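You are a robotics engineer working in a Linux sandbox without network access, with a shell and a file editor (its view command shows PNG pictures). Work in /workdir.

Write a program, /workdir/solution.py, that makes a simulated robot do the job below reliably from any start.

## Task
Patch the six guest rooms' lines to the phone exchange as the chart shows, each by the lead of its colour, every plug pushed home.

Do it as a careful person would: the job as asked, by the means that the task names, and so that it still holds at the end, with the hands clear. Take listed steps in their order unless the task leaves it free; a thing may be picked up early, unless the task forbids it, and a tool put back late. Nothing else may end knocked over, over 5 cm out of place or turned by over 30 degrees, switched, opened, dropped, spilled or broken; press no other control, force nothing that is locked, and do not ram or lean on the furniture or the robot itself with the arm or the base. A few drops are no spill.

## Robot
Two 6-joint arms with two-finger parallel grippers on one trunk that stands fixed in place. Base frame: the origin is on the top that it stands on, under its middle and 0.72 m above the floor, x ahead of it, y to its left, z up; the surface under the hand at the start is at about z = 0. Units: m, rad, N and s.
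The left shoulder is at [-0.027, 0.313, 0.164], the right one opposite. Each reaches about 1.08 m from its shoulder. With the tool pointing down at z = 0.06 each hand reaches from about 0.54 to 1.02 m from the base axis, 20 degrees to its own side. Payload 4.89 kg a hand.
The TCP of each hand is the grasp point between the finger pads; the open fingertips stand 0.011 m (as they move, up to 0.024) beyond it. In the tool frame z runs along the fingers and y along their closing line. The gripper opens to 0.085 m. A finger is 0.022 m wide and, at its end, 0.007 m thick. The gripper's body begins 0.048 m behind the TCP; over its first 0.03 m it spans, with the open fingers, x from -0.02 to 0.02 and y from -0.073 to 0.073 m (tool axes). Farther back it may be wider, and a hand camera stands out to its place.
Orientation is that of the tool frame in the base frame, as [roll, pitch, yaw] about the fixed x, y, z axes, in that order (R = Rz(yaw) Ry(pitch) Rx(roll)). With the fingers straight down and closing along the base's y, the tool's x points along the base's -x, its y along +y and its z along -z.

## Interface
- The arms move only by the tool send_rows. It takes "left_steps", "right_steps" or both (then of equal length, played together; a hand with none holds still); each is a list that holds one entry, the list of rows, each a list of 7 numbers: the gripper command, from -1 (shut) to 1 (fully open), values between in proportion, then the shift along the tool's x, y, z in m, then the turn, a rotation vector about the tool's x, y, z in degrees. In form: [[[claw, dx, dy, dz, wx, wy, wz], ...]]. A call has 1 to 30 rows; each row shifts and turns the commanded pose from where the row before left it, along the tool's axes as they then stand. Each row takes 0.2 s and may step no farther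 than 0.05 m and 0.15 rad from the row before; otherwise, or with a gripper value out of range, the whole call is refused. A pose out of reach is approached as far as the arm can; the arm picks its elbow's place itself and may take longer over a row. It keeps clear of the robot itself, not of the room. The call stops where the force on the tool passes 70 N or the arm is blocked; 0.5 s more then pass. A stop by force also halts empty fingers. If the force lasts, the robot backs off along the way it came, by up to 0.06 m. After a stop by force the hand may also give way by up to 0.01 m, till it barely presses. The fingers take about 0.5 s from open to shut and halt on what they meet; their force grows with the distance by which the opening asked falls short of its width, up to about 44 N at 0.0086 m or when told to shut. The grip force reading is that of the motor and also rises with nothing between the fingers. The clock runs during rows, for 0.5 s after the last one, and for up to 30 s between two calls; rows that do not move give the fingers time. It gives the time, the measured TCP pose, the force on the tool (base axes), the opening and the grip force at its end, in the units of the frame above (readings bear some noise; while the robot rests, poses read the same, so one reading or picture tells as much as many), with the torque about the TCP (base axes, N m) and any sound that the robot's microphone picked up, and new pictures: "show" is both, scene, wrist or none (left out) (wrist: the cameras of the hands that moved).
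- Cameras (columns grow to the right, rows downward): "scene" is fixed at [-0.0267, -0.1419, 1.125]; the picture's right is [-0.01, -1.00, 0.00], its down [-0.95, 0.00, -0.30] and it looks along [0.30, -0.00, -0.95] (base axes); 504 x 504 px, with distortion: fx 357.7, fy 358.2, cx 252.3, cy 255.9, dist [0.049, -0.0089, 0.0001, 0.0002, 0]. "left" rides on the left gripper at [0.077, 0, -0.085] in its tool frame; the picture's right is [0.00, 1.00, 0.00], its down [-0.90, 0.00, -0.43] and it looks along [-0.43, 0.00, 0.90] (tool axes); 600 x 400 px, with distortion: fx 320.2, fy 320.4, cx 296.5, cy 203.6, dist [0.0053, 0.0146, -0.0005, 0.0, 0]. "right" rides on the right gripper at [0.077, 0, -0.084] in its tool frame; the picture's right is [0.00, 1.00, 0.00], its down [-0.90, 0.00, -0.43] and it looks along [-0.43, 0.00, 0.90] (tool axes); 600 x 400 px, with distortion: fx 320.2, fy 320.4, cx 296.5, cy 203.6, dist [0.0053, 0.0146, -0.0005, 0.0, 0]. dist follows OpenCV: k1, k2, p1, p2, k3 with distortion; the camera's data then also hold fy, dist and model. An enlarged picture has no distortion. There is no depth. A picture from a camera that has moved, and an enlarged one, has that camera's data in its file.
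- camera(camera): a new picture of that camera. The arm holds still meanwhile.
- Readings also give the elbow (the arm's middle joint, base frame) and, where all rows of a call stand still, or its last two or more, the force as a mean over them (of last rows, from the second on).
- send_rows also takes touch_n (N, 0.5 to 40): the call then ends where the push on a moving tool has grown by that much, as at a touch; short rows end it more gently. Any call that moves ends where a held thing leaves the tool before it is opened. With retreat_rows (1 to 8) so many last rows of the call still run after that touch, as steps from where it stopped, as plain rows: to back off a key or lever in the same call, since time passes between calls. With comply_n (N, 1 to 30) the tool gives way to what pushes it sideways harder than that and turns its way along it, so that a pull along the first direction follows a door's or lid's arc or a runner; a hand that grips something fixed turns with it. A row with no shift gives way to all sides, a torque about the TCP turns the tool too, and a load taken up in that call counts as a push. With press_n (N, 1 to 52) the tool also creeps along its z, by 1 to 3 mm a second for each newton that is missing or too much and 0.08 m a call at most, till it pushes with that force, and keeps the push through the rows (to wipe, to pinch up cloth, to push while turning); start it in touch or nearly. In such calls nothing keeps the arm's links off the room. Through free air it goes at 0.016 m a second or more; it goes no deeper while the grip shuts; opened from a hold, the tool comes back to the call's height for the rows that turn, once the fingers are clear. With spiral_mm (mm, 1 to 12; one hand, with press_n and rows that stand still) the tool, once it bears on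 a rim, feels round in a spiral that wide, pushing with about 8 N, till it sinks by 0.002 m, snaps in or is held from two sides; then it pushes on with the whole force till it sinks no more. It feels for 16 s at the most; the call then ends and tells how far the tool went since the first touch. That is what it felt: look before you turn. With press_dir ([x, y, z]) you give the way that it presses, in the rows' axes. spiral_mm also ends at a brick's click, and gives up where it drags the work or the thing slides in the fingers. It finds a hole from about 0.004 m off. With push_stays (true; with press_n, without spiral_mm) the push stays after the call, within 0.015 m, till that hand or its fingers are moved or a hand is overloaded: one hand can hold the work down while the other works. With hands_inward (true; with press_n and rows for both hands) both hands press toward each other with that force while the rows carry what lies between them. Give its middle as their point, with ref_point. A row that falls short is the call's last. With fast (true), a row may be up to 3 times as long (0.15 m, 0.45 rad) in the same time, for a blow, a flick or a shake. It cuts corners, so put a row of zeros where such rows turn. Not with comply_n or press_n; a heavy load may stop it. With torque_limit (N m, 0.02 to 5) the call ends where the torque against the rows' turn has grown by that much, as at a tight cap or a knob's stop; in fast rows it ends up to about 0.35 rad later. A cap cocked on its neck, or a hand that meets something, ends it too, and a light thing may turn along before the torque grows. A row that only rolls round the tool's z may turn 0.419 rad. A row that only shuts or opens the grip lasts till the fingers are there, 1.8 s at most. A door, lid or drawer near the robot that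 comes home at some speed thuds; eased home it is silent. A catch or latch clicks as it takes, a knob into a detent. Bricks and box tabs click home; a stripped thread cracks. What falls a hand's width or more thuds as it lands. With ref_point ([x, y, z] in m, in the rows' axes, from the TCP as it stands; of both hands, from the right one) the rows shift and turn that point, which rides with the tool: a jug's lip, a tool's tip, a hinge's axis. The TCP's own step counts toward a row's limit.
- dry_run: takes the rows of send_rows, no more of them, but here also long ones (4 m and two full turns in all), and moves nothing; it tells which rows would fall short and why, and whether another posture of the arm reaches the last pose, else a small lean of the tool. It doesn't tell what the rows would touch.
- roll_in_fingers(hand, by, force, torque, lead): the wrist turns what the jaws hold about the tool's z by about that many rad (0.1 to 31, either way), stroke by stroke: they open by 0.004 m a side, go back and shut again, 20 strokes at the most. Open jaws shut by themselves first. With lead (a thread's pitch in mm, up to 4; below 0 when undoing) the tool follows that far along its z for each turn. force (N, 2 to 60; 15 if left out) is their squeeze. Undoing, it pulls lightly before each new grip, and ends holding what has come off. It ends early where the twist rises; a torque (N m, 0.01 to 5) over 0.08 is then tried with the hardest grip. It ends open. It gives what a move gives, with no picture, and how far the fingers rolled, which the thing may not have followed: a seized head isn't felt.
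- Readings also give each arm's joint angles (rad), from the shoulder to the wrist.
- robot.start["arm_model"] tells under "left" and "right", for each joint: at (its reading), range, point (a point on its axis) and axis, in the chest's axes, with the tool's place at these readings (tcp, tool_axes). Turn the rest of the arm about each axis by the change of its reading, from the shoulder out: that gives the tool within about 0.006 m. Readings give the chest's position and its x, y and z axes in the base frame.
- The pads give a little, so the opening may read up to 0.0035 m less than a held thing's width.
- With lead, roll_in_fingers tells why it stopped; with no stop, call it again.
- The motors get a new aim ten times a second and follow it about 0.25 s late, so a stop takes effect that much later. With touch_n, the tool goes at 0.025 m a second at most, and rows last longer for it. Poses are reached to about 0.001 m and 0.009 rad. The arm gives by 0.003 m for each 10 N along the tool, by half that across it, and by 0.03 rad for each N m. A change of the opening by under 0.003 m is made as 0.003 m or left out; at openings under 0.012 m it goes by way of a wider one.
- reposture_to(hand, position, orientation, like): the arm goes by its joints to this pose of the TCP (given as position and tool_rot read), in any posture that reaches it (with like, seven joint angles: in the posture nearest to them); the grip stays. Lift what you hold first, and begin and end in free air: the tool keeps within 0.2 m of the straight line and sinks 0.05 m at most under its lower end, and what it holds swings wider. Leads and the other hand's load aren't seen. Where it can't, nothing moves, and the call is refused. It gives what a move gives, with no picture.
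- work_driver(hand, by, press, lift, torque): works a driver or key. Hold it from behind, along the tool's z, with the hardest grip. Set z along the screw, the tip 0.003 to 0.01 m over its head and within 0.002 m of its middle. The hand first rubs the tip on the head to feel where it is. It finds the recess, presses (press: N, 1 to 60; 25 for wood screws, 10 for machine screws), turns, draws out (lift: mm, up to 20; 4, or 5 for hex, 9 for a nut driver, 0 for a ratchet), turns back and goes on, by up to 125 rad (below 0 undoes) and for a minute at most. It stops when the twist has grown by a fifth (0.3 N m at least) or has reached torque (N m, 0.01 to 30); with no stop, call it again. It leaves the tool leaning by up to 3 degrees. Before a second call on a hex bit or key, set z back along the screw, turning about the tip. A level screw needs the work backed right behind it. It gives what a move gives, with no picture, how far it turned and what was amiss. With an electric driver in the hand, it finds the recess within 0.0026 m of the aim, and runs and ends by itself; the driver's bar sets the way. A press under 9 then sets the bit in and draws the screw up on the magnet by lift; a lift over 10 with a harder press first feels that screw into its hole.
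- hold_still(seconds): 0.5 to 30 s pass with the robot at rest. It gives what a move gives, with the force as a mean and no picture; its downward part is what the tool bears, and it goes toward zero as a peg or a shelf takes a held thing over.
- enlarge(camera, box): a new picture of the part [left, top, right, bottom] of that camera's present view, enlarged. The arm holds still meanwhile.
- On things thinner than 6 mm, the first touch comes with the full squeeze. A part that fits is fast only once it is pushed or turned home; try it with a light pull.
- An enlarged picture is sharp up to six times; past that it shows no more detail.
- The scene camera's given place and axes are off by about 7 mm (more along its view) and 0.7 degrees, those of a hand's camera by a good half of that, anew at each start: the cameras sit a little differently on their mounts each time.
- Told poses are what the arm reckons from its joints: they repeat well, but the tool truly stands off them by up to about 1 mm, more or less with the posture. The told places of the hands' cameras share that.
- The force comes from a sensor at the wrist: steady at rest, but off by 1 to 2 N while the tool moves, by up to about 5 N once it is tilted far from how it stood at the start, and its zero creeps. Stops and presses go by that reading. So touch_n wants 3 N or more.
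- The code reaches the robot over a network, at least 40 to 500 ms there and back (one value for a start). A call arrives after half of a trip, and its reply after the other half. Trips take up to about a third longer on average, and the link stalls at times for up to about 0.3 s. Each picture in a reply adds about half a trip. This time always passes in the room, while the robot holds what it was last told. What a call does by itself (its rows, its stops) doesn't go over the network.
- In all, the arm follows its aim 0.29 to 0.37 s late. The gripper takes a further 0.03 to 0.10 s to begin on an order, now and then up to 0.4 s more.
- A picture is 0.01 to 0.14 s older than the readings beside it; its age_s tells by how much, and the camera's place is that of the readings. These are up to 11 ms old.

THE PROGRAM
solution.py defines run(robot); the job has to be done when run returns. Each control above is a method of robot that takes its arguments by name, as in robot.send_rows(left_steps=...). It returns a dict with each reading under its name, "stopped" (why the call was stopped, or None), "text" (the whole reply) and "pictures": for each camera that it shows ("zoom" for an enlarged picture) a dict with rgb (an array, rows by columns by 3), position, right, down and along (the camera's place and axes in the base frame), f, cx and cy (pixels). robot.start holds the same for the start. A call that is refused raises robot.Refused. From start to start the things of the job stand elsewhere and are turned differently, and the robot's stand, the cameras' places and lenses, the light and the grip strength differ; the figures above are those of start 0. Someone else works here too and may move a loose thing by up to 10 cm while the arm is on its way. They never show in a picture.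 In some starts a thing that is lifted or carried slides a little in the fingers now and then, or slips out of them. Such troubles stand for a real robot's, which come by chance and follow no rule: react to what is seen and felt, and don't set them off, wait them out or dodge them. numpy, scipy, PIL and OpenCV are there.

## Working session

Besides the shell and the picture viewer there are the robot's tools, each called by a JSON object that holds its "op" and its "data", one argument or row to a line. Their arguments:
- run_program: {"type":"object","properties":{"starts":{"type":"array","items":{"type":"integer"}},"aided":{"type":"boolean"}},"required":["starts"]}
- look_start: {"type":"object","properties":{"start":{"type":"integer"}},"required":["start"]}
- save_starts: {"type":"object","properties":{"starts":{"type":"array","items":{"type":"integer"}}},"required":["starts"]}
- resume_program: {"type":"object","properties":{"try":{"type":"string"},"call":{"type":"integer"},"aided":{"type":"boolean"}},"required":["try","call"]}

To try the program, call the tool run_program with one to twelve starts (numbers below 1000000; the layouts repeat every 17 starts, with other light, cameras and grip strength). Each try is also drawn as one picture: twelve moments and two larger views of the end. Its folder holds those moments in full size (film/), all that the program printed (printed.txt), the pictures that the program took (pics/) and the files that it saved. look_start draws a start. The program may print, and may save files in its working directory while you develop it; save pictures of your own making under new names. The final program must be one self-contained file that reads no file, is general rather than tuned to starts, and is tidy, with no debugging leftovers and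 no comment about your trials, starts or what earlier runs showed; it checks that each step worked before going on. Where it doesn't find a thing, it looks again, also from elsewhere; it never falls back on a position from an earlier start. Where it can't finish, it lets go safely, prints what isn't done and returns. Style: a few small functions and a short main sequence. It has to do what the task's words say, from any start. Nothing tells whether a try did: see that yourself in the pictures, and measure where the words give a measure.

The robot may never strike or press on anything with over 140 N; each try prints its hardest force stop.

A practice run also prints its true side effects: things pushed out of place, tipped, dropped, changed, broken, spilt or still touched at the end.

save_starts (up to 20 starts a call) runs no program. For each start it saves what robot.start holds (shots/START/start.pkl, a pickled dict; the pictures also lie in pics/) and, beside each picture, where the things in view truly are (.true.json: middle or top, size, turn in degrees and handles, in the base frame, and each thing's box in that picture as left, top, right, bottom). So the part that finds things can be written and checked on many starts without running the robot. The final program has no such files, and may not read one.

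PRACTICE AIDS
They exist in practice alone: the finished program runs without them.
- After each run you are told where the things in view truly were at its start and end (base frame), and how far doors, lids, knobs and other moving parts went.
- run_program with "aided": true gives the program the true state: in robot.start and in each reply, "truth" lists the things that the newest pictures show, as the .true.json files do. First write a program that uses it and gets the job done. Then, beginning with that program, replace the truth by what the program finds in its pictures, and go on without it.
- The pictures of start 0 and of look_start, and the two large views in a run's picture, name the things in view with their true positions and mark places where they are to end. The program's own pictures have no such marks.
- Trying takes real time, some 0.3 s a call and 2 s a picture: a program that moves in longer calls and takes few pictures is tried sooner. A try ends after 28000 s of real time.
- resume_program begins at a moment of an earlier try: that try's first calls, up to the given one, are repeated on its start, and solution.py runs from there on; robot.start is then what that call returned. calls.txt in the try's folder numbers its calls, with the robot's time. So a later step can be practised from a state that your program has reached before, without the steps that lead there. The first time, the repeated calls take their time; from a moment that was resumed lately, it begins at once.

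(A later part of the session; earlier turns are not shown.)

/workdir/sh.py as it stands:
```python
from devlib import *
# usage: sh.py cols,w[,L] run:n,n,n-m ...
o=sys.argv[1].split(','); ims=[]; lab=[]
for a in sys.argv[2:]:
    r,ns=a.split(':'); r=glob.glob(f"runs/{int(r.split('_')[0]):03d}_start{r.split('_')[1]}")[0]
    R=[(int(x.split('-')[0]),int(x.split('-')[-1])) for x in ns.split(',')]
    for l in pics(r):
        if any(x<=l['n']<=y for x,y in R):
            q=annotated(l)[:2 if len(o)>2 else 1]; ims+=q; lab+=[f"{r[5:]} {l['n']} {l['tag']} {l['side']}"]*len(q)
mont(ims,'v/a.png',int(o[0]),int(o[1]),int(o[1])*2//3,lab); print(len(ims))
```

{"op": "run_program", "data": {
  "starts": [21,31,11,17,19,20,22,23,24,27,30,32],
  "aided": true
}}

```text
start 21: the program ran to its end; ended at 1026 s after 590 calls; force stops 0; side effects: none; picture: runs/021_start21/film.png
truly, at the start (base frame, m): red patch lead middle [0.401, -0.49, 0.003]; red phone plug middle [0.525, -0.479, 0.007], turned -121.0 degrees; red phone plug middle [0.508, -0.508, 0.007], turned -121.0 degrees; yellow patch lead middle [0.375, 0.269, 0.003]; yellow phone plug middle [0.494, 0.279, 0.007], turned -79.0 degrees; yellow phone plug middle [0.501, 0.246, 0.007], turned -80.0 degrees; green patch lead middle [0.261, -0.39, 0.003]; green phone plug middle [0.377, -0.439, 0.007], turned -121.0 degrees; green phone plug middle [0.36, -0.468, 0.007], turned -121.0 degrees; blue patch lead middle [0.243, 0.2, 0.004]; blue phone plug middle [0.365, 0.243, 0.007], turned -79.0 degrees; blue phone plug middle [0.363, 0.209, 0.007], turned -74.0 degrees; white patch lead middle [0.182, -0.699, 0.003]; white phone plug middle [0.269, -0.608, 0.007], turned -51.0 degrees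; white phone plug middle [0.29, -0.635, 0.007], turned -51.0 degrees; purple patch lead middle [0.152, 0.159, 0.004]
truly, at the end (base frame, m): red patch lead middle [0.214, -0.079, 0.023]; red phone plug middle [0.294, -0.213, 0.03], turned -91.0 degrees; red phone plug middle [0.294, 0.057, 0.03], turned -90.0 degrees; yellow patch lead middle [0.199, -0.082, 0.011]; yellow phone plug middle [0.294, -0.177, 0.03], turned -91.0 degrees; yellow phone plug middle [0.294, 0.021, 0.03], turned -89.0 degrees; green patch lead middle [0.225, -0.175, 0.026]; green phone plug middle [0.294, -0.321, 0.03], turned -91.0 degrees; green phone plug middle [0.294, -0.015, 0.03], turned -90.0 degrees; blue patch lead middle [0.235, -0.162, 0.022]; blue phone plug middle [0.294, -0.249, 0.03], turned -91.0 degrees; blue phone plug middle [0.294, -0.051, 0.03], turned -89.0 degrees; white patch lead middle [0.21, -0.22, 0.021]; white phone plug middle [0.294, -0.357, 0.03], turned -91.0 degrees; white phone plug middle [0.294, -0.087, 0.03], turned -90.0 degrees; purple patch lead middle [0.204, -0.169, 0.016]

start 31: the program ran to its end; ended at 2587 s after 1315 calls; force stops 0; side effects: none; picture: runs/021_start31/film.png
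truly, at the start (base frame, m): red patch lead middle [0.35, -0.543, 0.003]; red phone plug middle [0.472, -0.521, 0.007], turned -83.0 degrees; red phone plug middle [0.476, -0.555, 0.007], turned -83.0 degrees; yellow patch lead middle [0.251, 0.279, 0.003]; yellow phone plug middle [0.374, 0.303, 0.007], turned -87.0 degrees; yellow phone plug middle [0.376, 0.269, 0.007], turned -87.0 degrees; green patch lead middle [0.357, -0.424, 0.003]; green phone plug middle [0.483, -0.421, 0.007], turned -96.0 degrees; green phone plug middle [0.479, -0.455, 0.007], turned -96.0 degrees; blue patch lead middle [0.354, 0.248, 0.003]; blue phone plug middle [0.475, 0.268, 0.007], turned -124.0 degrees; blue phone plug middle [0.456, 0.24, 0.007], turned -124.0 degrees; white patch lead middle [0.152, -0.654, 0.003]; white phone plug middle [0.258, -0.586, 0.007], turned -65.0 degrees; white phone plug middle [0.272, -0.617, 0.007], turned -65.0 degrees; purple patch lead middle [0.297, 0.146, 0.003]
truly, at the end (base frame, m): red patch lead middle [0.208, -0.081, 0.023]; red phone plug middle [0.294, -0.213, 0.03], turned -91.0 degrees; red phone plug middle [0.294, 0.057, 0.03], turned -90.0 degrees; yellow patch lead middle [0.197, -0.078, 0.013]; yellow phone plug middle [0.294, -0.177, 0.03], turned -91.0 degrees; yellow phone plug middle [0.294, 0.021, 0.03], turned -90.0 degrees; green patch lead middle [0.324, -0.44, 0.016]; green phone plug middle [0.364, -0.407, 0.018], turned 179.0 degrees; green phone plug middle [0.293, -0.322, 0.03], turned -88.0 degrees; blue patch lead middle [0.202, -0.166, 0.018]; blue phone plug middle [0.294, -0.249, 0.03], turned -91.0 degrees; blue phone plug middle [0.294, -0.051, 0.03], turned -90.0 degrees; white patch lead middle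 [0.212, -0.22, 0.017]; white phone plug middle [0.294, -0.357, 0.03], turned -91.0 degrees; white phone plug middle [0.294, -0.087, 0.03], turned -89.0 degrees; purple patch lead middle [0.189, -0.204, 0.011]

start 11: the program crashed; ended at 978 s after 1288 calls; force stops 0; side effects: none; picture: runs/021_start11/film.png
truly, at the start (base frame, m): red patch lead middle [0.253, -0.238, 0.003]; red phone plug middle [0.374, -0.211, 0.007], turned -81.0 degrees; red phone plug middle [0.38, -0.244, 0.007], turned -81.0 degrees; yellow patch lead middle [0.281, 0.539, 0.003]; yellow phone plug middle [0.403, 0.569, 0.007], turned -84.0 degrees; yellow phone plug middle [0.407, 0.535, 0.007], turned -84.0 degrees; green patch lead middle [0.042, -0.121, 0.003]; green phone plug middle [0.167, -0.107, 0.007], turned -91.0 degrees; green phone plug middle [0.166, -0.141, 0.007], turned -91.0 degrees; blue patch lead middle [0.311, 0.488, 0.004]; blue phone plug middle [0.438, 0.5, 0.007], turned -88.0 degrees; blue phone plug middle [0.433, 0.466, 0.007], turned -90.0 degrees; white patch lead middle [0.16, -0.286, 0.003]; white phone plug middle [0.284, -0.264, 0.007], turned -87.0 degrees; white phone plug middle [0.285, -0.298, 0.007], turned -87.0 degrees; purple patch lead middle [0.287, 0.425, 0.003]
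truly, at the end (base frame, m): red patch lead middle [0.253, -0.238, 0.003]; red phone plug middle [0.374, -0.211, 0.007], turned -81.0 degrees; red phone plug middle [0.38, -0.244, 0.007], turned -81.0 degrees; yellow phone plug middle [0.407, 0.535, 0.007], turned -84.0 degrees; green patch lead middle [0.042, -0.121, 0.003]; green phone plug middle [0.167, -0.107, 0.007], turned -91.0 degrees; green phone plug middle [0.166, -0.141, 0.007], turned -91.0 degrees; blue patch lead middle [0.175, 0.34, 0.02]; blue phone plug middle [0.277, 0.407, 0.01], turned 69.0 degrees; blue phone plug middle [0.194, 0.249, 0.03], turned 90.0 degrees; white patch lead middle [0.16, -0.286, 0.003]; white phone plug middle [0.284, -0.264, 0.007], turned -87.0 degrees; white phone plug middle [0.285, -0.298, 0.007], turned -87.0 degrees; purple patch lead middle [0.286, 0.422, 0.003]; purple phone plug middle [0.412, 0.418, 0.007], turned -98.0 degrees; purple phone plug middle [0.405, 0.384, 0.007], turned -96.0 degrees
Traceback (most recent call last):
  File "solution.py", line 1482, in run
    check_jacks(desk)
    ~~~~~~~~~~~^^^^^^
  File "solution.py", line 1464, in check_jacks
    for jack, depth in (depths := inspect(desk)).items():
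                                  ~~~~~~~^^^^^^
  File "solution.py", line 1447, in inspect
    sight = desk.survey(apply(desk.arms[0].boxes[box], (-2 * MM, 0, 0)), 0.095, 0.3, STRAIGHT_DOWN)
  File "solution.py", line 844, in survey
    self.use(arm)
    ~~~~~~~~^^^^^
  File "solution.py", line 824, in use
    self.park(other)
    ~~~~~~~~~^^^^^^^
  File "solution.py", line 818, in park
    raise Trouble(f"the {arm.side} arm did not get out of the way")
<run_path>.Trouble: the left arm did not get out of the way

start 17: the program ran to its end; ended at 2501 s after 1291 calls; force stops 0; side effects: phones green lead is still touched; picture: runs/021_start17/film.png
truly, at the start (base frame, m): red patch lead middle [0.367, -0.47, 0.003]; red phone plug middle [0.491, -0.455, 0.007], turned -94.0 degrees; red phone plug middle [0.489, -0.489, 0.007], turned -94.0 degrees; yellow patch lead middle [0.204, 0.278, 0.003]; yellow phone plug middle [0.317, 0.334, 0.007], turned -72.0 degrees; yellow phone plug middle [0.327, 0.301, 0.007], turned -72.0 degrees; green patch lead middle [0.234, -0.487, 0.003]; green phone plug middle [0.343, -0.423, 0.007], turned -72.0 degrees; green phone plug middle [0.356, -0.455, 0.007], turned -67.0 degrees; blue patch lead middle [0.371, 0.198, 0.003]; blue phone plug middle [0.475, 0.265, 0.007], turned -58.0 degrees; blue phone plug middle [0.493, 0.236, 0.007], turned -58.0 degrees; white patch lead middle [0.22, -0.561, 0.004]; white phone plug middle [0.338, -0.614, 0.007], turned -122.0 degrees; white phone plug middle [0.314, -0.639, 0.007], turned -116.0 degrees; purple patch lead middle [0.186, 0.111, 0.003]
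truly, at the end (base frame, m): red patch lead middle [0.189, -0.294, 0.02]; red phone plug middle [0.294, -0.213, 0.03], turned -89.0 degrees; red phone plug middle [0.283, -0.379, 0.013], turned -159.0 degrees; yellow patch lead middle [0.196, -0.078, 0.015]; yellow phone plug middle [0.294, -0.177, 0.03], turned -91.0 degrees; yellow phone plug middle [0.294, 0.021, 0.03], turned -89.0 degrees; green patch lead middle [0.187, -0.376, 0.025]; green phone plug middle [0.251, -0.396, 0.013], turned 45.0 degrees; green phone plug middle [0.294, -0.321, 0.03], turned -90.0 degrees; blue patch lead middle [0.195, -0.151, 0.014]; blue phone plug middle [0.294, -0.249, 0.03], turned -91.0 degrees; blue phone plug middle [0.294, -0.051, 0.03], turned -89.0 degrees; white patch lead middle [0.199, -0.229, 0.019]; white phone plug middle [0.294, -0.357, 0.03], turned -90.0 degrees; white phone plug middle [0.294, -0.087, 0.03], turned -90.0 degrees; purple patch lead middle [0.205, -0.217, 0.019]

start 19: the program ran to its end; ended at 1029 s after 550 calls; force stops 0; side effects: none; picture: runs/021_start19/film.png
truly, at the start (base frame, m): red patch lead middle [0.343, -0.238, 0.003]; red phone plug middle [0.463, -0.274, 0.007], turned -115.0 degrees; red phone plug middle [0.449, -0.305, 0.007], turned -115.0 degrees; yellow patch lead middle [0.399, 0.466, 0.003]; yellow phone plug middle [0.517, 0.489, 0.007], turned -75.0 degrees; yellow phone plug middle [0.526, 0.456, 0.007], turned -75.0 degrees; green patch lead middle [0.363, -0.203, 0.005]; green phone plug middle [0.474, -0.161, 0.007], turned -124.0 degrees; green phone plug middle [0.455, -0.189, 0.007], turned -124.0 degrees; blue patch lead middle [0.33, 0.385, 0.003]; blue phone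 plug middle [0.438, 0.434, 0.007], turned -57.0 degrees; blue phone plug middle [0.456, 0.405, 0.007], turned -57.0 degrees; white patch lead middle [0.235, -0.326, 0.003]; white phone plug middle [0.357, -0.359, 0.007], turned -113.0 degrees; white phone plug middle [0.344, -0.39, 0.007], turned -113.0 degrees; purple patch lead middle [0.258, 0.333, 0.003]
truly, at the end (base frame, m): red patch lead middle [0.197, 0.109, 0.024]; red phone plug middle [0.294, -0.013, 0.03], turned -90.0 degrees; red phone plug middle [0.295, 0.257, 0.03], turned -90.0 degrees; yellow patch lead middle [0.196, 0.124, 0.012]; yellow phone plug middle [0.294, 0.023, 0.03], turned -90.0 degrees; yellow phone plug middle [0.294, 0.221, 0.03], turned -89.0 degrees; green patch lead middle [0.223, 0.024, 0.02]; green phone plug middle [0.294, -0.121, 0.03], turned -91.0 degrees; green phone plug middle [0.295, 0.185, 0.03], turned -90.0 degrees; blue patch lead middle [0.216, 0.051, 0.016]; blue phone plug middle [0.294, 0.148, 0.03], turned -89.0 degrees; blue phone plug middle [0.294, -0.049, 0.03], turned -90.0 degrees; white patch lead middle [0.21, -0.022, 0.018]; white phone plug middle [0.294, -0.157, 0.03], turned -90.0 degrees; white phone plug middle [0.294, 0.113, 0.03], turned -90.0 degrees; purple patch lead middle [0.189, -0.004, 0.011]

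start 20: the program ran to its end; ended at 1119 s after 545 calls; force stops 0; side effects: none; picture: runs/021_start20/film.png
truly, at the start (base frame, m): red patch lead middle [0.218, -0.208, 0.003]; red phone plug middle [0.344, -0.206, 0.007], turned -97.0 degrees; red phone plug middle [0.34, -0.24, 0.007], turned -97.0 degrees; yellow patch lead middle [0.182, 0.61, 0.003]; green patch lead middle [0.257, -0.092, 0.003]; green phone plug middle [0.378, -0.126, 0.007], turned -114.0 degrees; green phone plug middle [0.364, -0.158, 0.007], turned -114.0 degrees; blue patch lead middle [0.4, 0.409, 0.003]; blue phone plug middle [0.522, 0.438, 0.007], turned -84.0 degrees; blue phone plug middle [0.526, 0.405, 0.007], turned -84.0 degrees; white patch lead middle [0.372, -0.269, 0.003]; white phone plug middle [0.497, -0.254, 0.007], turned -91.0 degrees; white phone plug middle [0.496, -0.288, 0.007], turned -91.0 degrees; purple phone plug middle [0.37, 0.468, 0.007], turned -124.0 degrees; purple phone plug middle [0.351, 0.441, 0.007], turned -123.0 degrees; patch chart middle [0.546, 0.076, 0.133], turned -88.0 degrees
truly, at the end (base frame, m): red patch lead middle [0.212, 0.222, 0.02]; red phone plug middle [0.294, 0.087, 0.03], turned -90.0 degrees; red phone plug middle [0.295, 0.357, 0.03], turned -90.0 degrees; yellow patch lead middle [0.194, 0.219, 0.011]; yellow phone plug middle [0.295, 0.123, 0.03], turned -90.0 degrees; yellow phone plug middle [0.294, 0.32, 0.03], turned -89.0 degrees; green patch lead middle [0.231, 0.133, 0.022]; green phone plug middle [0.294, 0.285, 0.03], turned -89.0 degrees; green phone plug middle [0.294, -0.021, 0.03], turned -91.0 degrees; blue patch lead middle [0.194, 0.151, 0.013]; blue phone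 plug middle [0.294, 0.051, 0.03], turned -90.0 degrees; blue phone plug middle [0.294, 0.249, 0.03], turned -89.0 degrees; white patch lead middle [0.21, 0.078, 0.019]; white phone plug middle [0.294, -0.057, 0.03], turned -91.0 degrees; white phone plug middle [0.295, 0.213, 0.03], turned -90.0 degrees; purple patch lead middle [0.189, 0.097, 0.011]

start 22: the program crashed; ended at 857 s after 1279 calls; force stops 0; side effects: none; picture: runs/021_start22/film.png
truly, at the start (base frame, m): red patch lead middle [0.365, -0.203, 0.007]; red phone plug middle [0.489, -0.202, 0.007], turned -96.0 degrees; red phone plug middle [0.485, -0.236, 0.007], turned -96.0 degrees; yellow patch lead middle [0.411, 0.509, 0.009]; yellow phone plug middle [0.532, 0.474, 0.007], turned -115.0 degrees; yellow phone plug middle [0.518, 0.443, 0.007], turned -115.0 degrees; green patch lead middle [0.241, -0.17, 0.003]; green phone plug middle [0.372, -0.139, 0.007], turned -80.0 degrees; green phone plug middle [0.354, -0.175, 0.007], turned -74.0 degrees; blue phone plug middle [0.403, 0.538, 0.007], turned -68.0 degrees; blue phone plug middle [0.415, 0.505, 0.007], turned -67.0 degrees; white patch lead middle [0.179, -0.275, 0.003]; white phone plug middle [0.3, -0.278, 0.007], turned -98.0 degrees; white phone plug middle [0.305, -0.313, 0.007], turned -105.0 degrees; purple patch lead middle [0.392, 0.437, 0.003]; purple phone plug middle [0.5, 0.373, 0.007], turned -129.0 degrees
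truly, at the end (base frame, m): red patch lead middle [0.365, -0.203, 0.007]; red phone plug middle [0.489, -0.202, 0.007], turned -96.0 degrees; red phone plug middle [0.485, -0.236, 0.007], turned -96.0 degrees; yellow patch lead middle [0.204, 0.418, 0.014]; yellow phone plug middle [0.245, 0.543, 0.009], turned -98.0 degrees; yellow phone plug middle [0.295, 0.321, 0.03], turned -90.0 degrees; green patch lead middle [0.241, -0.17, 0.003]; green phone plug middle [0.372, -0.139, 0.007], turned -80.0 degrees; green phone plug middle [0.354, -0.175, 0.007], turned -74.0 degrees; blue patch lead middle [0.281, 0.488, 0.003]; blue phone plug middle [0.399, 0.536, 0.007], turned -76.0 degrees; blue phone plug middle [0.406, 0.497, 0.007], turned -74.0 degrees; white patch lead middle [0.179, -0.275, 0.003]; white phone plug middle [0.3, -0.278, 0.007], turned -98.0 degrees; white phone plug middle [0.305, -0.313, 0.007], turned -105.0 degrees; purple patch lead middle [0.187, 0.097, 0.016]
Traceback (most recent call last):
  File "solution.py", line 1482, in run
    check_jacks(desk)
    ~~~~~~~~~~~^^^^^^
  File "solution.py", line 1464, in check_jacks
    for jack, depth in (depths := inspect(desk)).items():
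                                  ~~~~~~~^^^^^^
  File "solution.py", line 1447, in inspect
    sight = desk.survey(apply(desk.arms[0].boxes[box], (-2 * MM, 0, 0)), 0.095, 0.3, STRAIGHT_DOWN)
  File "solution.py", line 844, in survey
    self.use(arm)
    ~~~~~~~~^^^^^
  File "solution.py", line 824, in use
    self.park(other)
    ~~~~~~~~~^^^^^^^
  File "solution.py", line 818, in park
    raise Trouble(f"the {arm.side} arm did not get out of the way")
<run_path>.Trouble: the left arm did not get out of the way

start 23: the program ran to its end; ended at 1284 s after 575 calls; force stops 0; side effects: none; picture: runs/021_start23/film.png
truly, at the start (base frame, m): red patch lead middle [0.388, -0.096, 0.033]; red phone plug middle [0.503, -0.1, 0.007], turned -99.0 degrees; red phone plug middle [0.498, -0.133, 0.007], turned -99.0 degrees; yellow patch lead middle [0.389, 0.487, 0.003]; yellow phone plug middle [0.497, 0.531, 0.007], turned -57.0 degrees; yellow phone plug middle [0.515, 0.503, 0.007], turned -57.0 degrees; green patch lead middle [0.298, -0.194, 0.003]; green phone plug middle [0.413, -0.142, 0.007], turned -73.0 degrees; green phone plug middle [0.423, -0.175, 0.007], turned -73.0 degrees; blue patch lead middle [0.296, 0.534, 0.003]; blue phone plug middle [0.418, 0.564, 0.007], turned -84.0 degrees; blue phone plug middle [0.422, 0.53, 0.007], turned -84.0 degrees; white patch lead middle [0.293, -0.373, 0.003]; white phone plug middle [0.387, -0.29, 0.007], turned -56.0 degrees; white phone plug middle [0.406, -0.318, 0.007], turned -56.0 degrees; purple patch lead middle [0.283, 0.445, 0.003]
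truly, at the end (base frame, m): red patch lead middle [0.221, 0.222, 0.017]; red phone plug middle [0.294, 0.087, 0.03], turned -91.0 degrees; red phone plug middle [0.295, 0.357, 0.03], turned -90.0 degrees; yellow patch lead middle [0.206, 0.214, 0.013]; yellow phone plug middle [0.294, 0.123, 0.03], turned -90.0 degrees; yellow phone plug middle [0.295, 0.321, 0.03], turned -89.0 degrees; green patch lead middle [0.203, 0.125, 0.018]; green phone plug middle [0.294, -0.021, 0.03], turned -90.0 degrees; green phone plug middle [0.295, 0.285, 0.03], turned -90.0 degrees; blue patch lead middle [0.195, 0.151, 0.014]; blue phone plug middle [0.294, 0.051, 0.03], turned -91.0 degrees; blue phone plug middle [0.294, 0.249, 0.03], turned -89.0 degrees; white patch lead middle [0.206, 0.077, 0.021]; white phone plug middle [0.294, -0.057, 0.03], turned -91.0 degrees; white phone plug middle [0.294, 0.213, 0.029], turned -90.0 degrees; purple patch lead middle [0.206, 0.092, 0.015]

start 24: the program ran to its end; ended at 1163 s after 687 calls; force stops 0; side effects: none; picture: runs/021_start24/film.png
truly, at the start (base frame, m): red patch lead middle [0.294, -0.518, 0.003]; red phone plug middle [0.417, -0.494, 0.007], turned -86.0 degrees; red phone plug middle [0.419, -0.528, 0.007], turned -86.0 degrees; yellow patch lead middle [0.4, 0.229, 0.003]; yellow phone plug middle [0.525, 0.221, 0.007], turned -102.0 degrees; yellow phone plug middle [0.518, 0.187, 0.007], turned -102.0 degrees; green patch lead middle [0.358, -0.4, 0.003]; green phone plug middle [0.481, -0.367, 0.007], turned -101.0 degrees; green phone plug middle [0.474, -0.4, 0.007], turned -101.0 degrees; blue patch lead middle [0.164, 0.188, 0.003]; blue phone plug middle [0.278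, 0.242, 0.007], turned -72.0 degrees; blue phone plug middle [0.288, 0.209, 0.007], turned -72.0 degrees; white patch lead middle [0.196, -0.591, 0.003]; white phone plug middle [0.322, -0.588, 0.007], turned -96.0 degrees; white phone plug middle [0.318, -0.622, 0.007], turned -96.0 degrees; purple patch lead middle [0.312, 0.172, 0.003]
truly, at the end (base frame, m): red patch lead middle [0.218, -0.078, 0.028]; red phone plug middle [0.294, 0.057, 0.03], turned 90.0 degrees; red phone plug middle [0.294, -0.213, 0.03], turned -91.0 degrees; yellow patch lead middle [0.195, -0.079, 0.017]; yellow phone plug middle [0.294, -0.177, 0.03], turned -91.0 degrees; yellow phone plug middle [0.294, 0.02, 0.03], turned -88.0 degrees; green patch lead middle [0.214, -0.169, 0.024]; green phone plug middle [0.294, -0.321, 0.03], turned -91.0 degrees; green phone plug middle [0.294, -0.015, 0.03], turned -90.0 degrees; blue patch lead middle [0.196, -0.151, 0.013]; blue phone plug middle [0.294, -0.249, 0.03], turned -90.0 degrees; blue phone plug middle [0.294, -0.051, 0.03], turned -89.0 degrees; white patch lead middle [0.212, -0.22, 0.021]; white phone plug middle [0.294, -0.357, 0.03], turned -90.0 degrees; white phone plug middle [0.294, -0.087, 0.029], turned -90.0 degrees; purple patch lead middle [0.193, -0.2, 0.013]

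start 27: the program ran to its end; ended at 988 s after 568 calls; force stops 0; side effects: none; picture: runs/021_start27/film.png
truly, at the start (base frame, m): red patch lead middle [0.36, -0.26, 0.003]; red phone plug middle [0.471, -0.197, 0.007], turned -81.0 degrees; red phone plug middle [0.477, -0.231, 0.007], turned -81.0 degrees; yellow patch lead middle [0.388, 0.511, 0.003]; yellow phone plug middle [0.498, 0.451, 0.007], turned -127.0 degrees; yellow phone plug middle [0.478, 0.423, 0.007], turned -127.0 degrees; green patch lead middle [0.194, -0.2, 0.003]; green phone plug middle [0.319, -0.211, 0.007], turned -103.0 degrees; green phone plug middle [0.312, -0.244, 0.007], turned -103.0 degrees; blue patch lead middle [0.28, 0.461, 0.003]; blue phone plug middle [0.405, 0.448, 0.007], turned -103.0 degrees; blue phone plug middle [0.397, 0.415, 0.007], turned -103.0 degrees; white patch lead middle [0.258, -0.489, 0.003]; purple patch lead middle [0.17, 0.283, 0.003]; purple phone plug middle [0.28, 0.344, 0.007], turned -69.0 degrees; purple phone plug middle [0.293, 0.312, 0.007], turned -69.0 degrees
truly, at the end (base frame, m): red patch lead middle [0.204, 0.119, 0.024]; red phone plug middle [0.294, -0.013, 0.03], turned -90.0 degrees; red phone plug middle [0.295, 0.257, 0.03], turned -90.0 degrees; yellow patch lead middle [0.197, 0.122, 0.012]; yellow phone plug middle [0.294, 0.023, 0.03], turned -90.0 degrees; yellow phone plug middle [0.295, 0.221, 0.03], turned -90.0 degrees; green patch lead middle [0.233, 0.033, 0.025]; green phone plug middle [0.295, 0.185, 0.03], turned -90.0 degrees; green phone plug middle [0.294, -0.121, 0.03], turned -91.0 degrees; blue patch lead middle [0.197, 0.051, 0.01]; blue phone plug middle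 [0.294, -0.049, 0.03], turned -91.0 degrees; blue phone plug middle [0.295, 0.149, 0.03], turned -90.0 degrees; white patch lead middle [0.204, -0.023, 0.021]; white phone plug middle [0.294, -0.157, 0.03], turned -91.0 degrees; white phone plug middle [0.294, 0.113, 0.03], turned -90.0 degrees; purple patch lead middle [0.2, -0.014, 0.019]

start 30: the program ran to its end; ended at 1209 s after 572 calls; force stops 0; side effects: none; picture: runs/021_start30/film.png
truly, at the start (base frame, m): red patch lead middle [0.353, -0.294, 0.008]; red phone plug middle [0.47, -0.256, 0.007], turned -80.0 degrees; red phone plug middle [0.476, -0.29, 0.007], turned -80.0 degrees; yellow patch lead middle [0.248, 0.503, 0.003]; yellow phone plug middle [0.373, 0.488, 0.007], turned -105.0 degrees; yellow phone plug middle [0.364, 0.455, 0.007], turned -105.0 degrees; green patch lead middle [0.252, -0.291, 0.003]; green phone plug middle [0.377, -0.281, 0.007], turned -93.0 degrees; green phone plug middle [0.375, -0.315, 0.007], turned -93.0 degrees; blue patch lead middle [0.389, 0.316, 0.003]; blue phone plug middle [0.515, 0.319, 0.007], turned -96.0 degrees; blue phone plug middle [0.511, 0.285, 0.007], turned -96.0 degrees; white patch lead middle [0.34, -0.356, 0.003]; white phone plug middle [0.464, -0.337, 0.007], turned -89.0 degrees; white phone plug middle [0.465, -0.371, 0.007], turned -89.0 degrees; purple patch lead middle [0.218, 0.281, 0.003]
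truly, at the end (base frame, m): red patch lead middle [0.203, 0.047, 0.024]; red phone plug middle [0.294, -0.063, 0.03], turned -90.0 degrees; red phone plug middle [0.294, 0.207, 0.03], turned -90.0 degrees; yellow patch lead middle [0.196, 0.073, 0.013]; yellow phone plug middle [0.294, -0.027, 0.03], turned -90.0 degrees; yellow phone plug middle [0.294, 0.171, 0.03], turned -90.0 degrees; green patch lead middle [0.208, -0.019, 0.024]; green phone plug middle [0.294, -0.171, 0.03], turned -91.0 degrees; green phone plug middle [0.294, 0.135, 0.03], turned -90.0 degrees; blue patch lead middle [0.194, 0.0, 0.015]; blue phone plug middle [0.294, -0.099, 0.03], turned -91.0 degrees; blue phone plug middle [0.294, 0.099, 0.03], turned -89.0 degrees; white patch lead middle [0.216, -0.068, 0.02]; white phone plug middle [0.294, -0.207, 0.03], turned -91.0 degrees; white phone plug middle [0.294, 0.063, 0.03], turned -90.0 degrees; purple patch lead middle [0.193, -0.049, 0.011]

start 32: the program ran to its end; ended at 955 s after 554 calls; force stops 0; side effects: none; picture: runs/021_start32/film.png
truly, at the start (base frame, m): red patch lead middle [0.393, -0.266, 0.003]; red phone plug middle [0.508, -0.317, 0.007], turned -122.0 degrees; red phone plug middle [0.49, -0.346, 0.007], turned -122.0 degrees; yellow patch lead middle [0.256, 0.571, 0.003]; yellow phone plug middle [0.376, 0.534, 0.007], turned -115.0 degrees; yellow phone plug middle [0.362, 0.503, 0.007], turned -115.0 degrees; green patch lead middle [0.232, -0.163, 0.003]; green phone plug middle [0.339, -0.228, 0.007], turned -129.0 degrees; green phone plug middle [0.318, -0.255, 0.007], turned -129.0 degrees; blue patch lead middle [0.334, 0.366, 0.003]; blue phone plug middle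 [0.44, 0.434, 0.007], turned -65.0 degrees; blue phone plug middle [0.454, 0.404, 0.007], turned -65.0 degrees; white patch lead middle [0.24, -0.372, 0.003]; white phone plug middle [0.361, -0.407, 0.007], turned -114.0 degrees; white phone plug middle [0.347, -0.438, 0.007], turned -114.0 degrees; purple patch lead middle [0.325, 0.3, 0.003]
truly, at the end (base frame, m): red patch lead middle [0.2, 0.113, 0.017]; red phone plug middle [0.294, -0.013, 0.03], turned -90.0 degrees; red phone plug middle [0.295, 0.257, 0.03], turned -90.0 degrees; yellow patch lead middle [0.196, 0.122, 0.012]; yellow phone plug middle [0.294, 0.023, 0.03], turned -91.0 degrees; yellow phone plug middle [0.294, 0.221, 0.03], turned -89.0 degrees; green patch lead middle [0.236, 0.032, 0.026]; green phone plug middle [0.294, 0.185, 0.03], turned -90.0 degrees; green phone plug middle [0.294, -0.121, 0.03], turned -91.0 degrees; blue patch lead middle [0.226, 0.067, 0.014]; blue phone plug middle [0.294, -0.049, 0.03], turned -90.0 degrees; blue phone plug middle [0.294, 0.149, 0.03], turned -90.0 degrees; white patch lead middle [0.212, -0.021, 0.018]; white phone plug middle [0.294, -0.157, 0.03], turned -91.0 degrees; white phone plug middle [0.294, 0.113, 0.03], turned -90.0 degrees; purple patch lead middle [0.188, -0.003, 0.013]
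```

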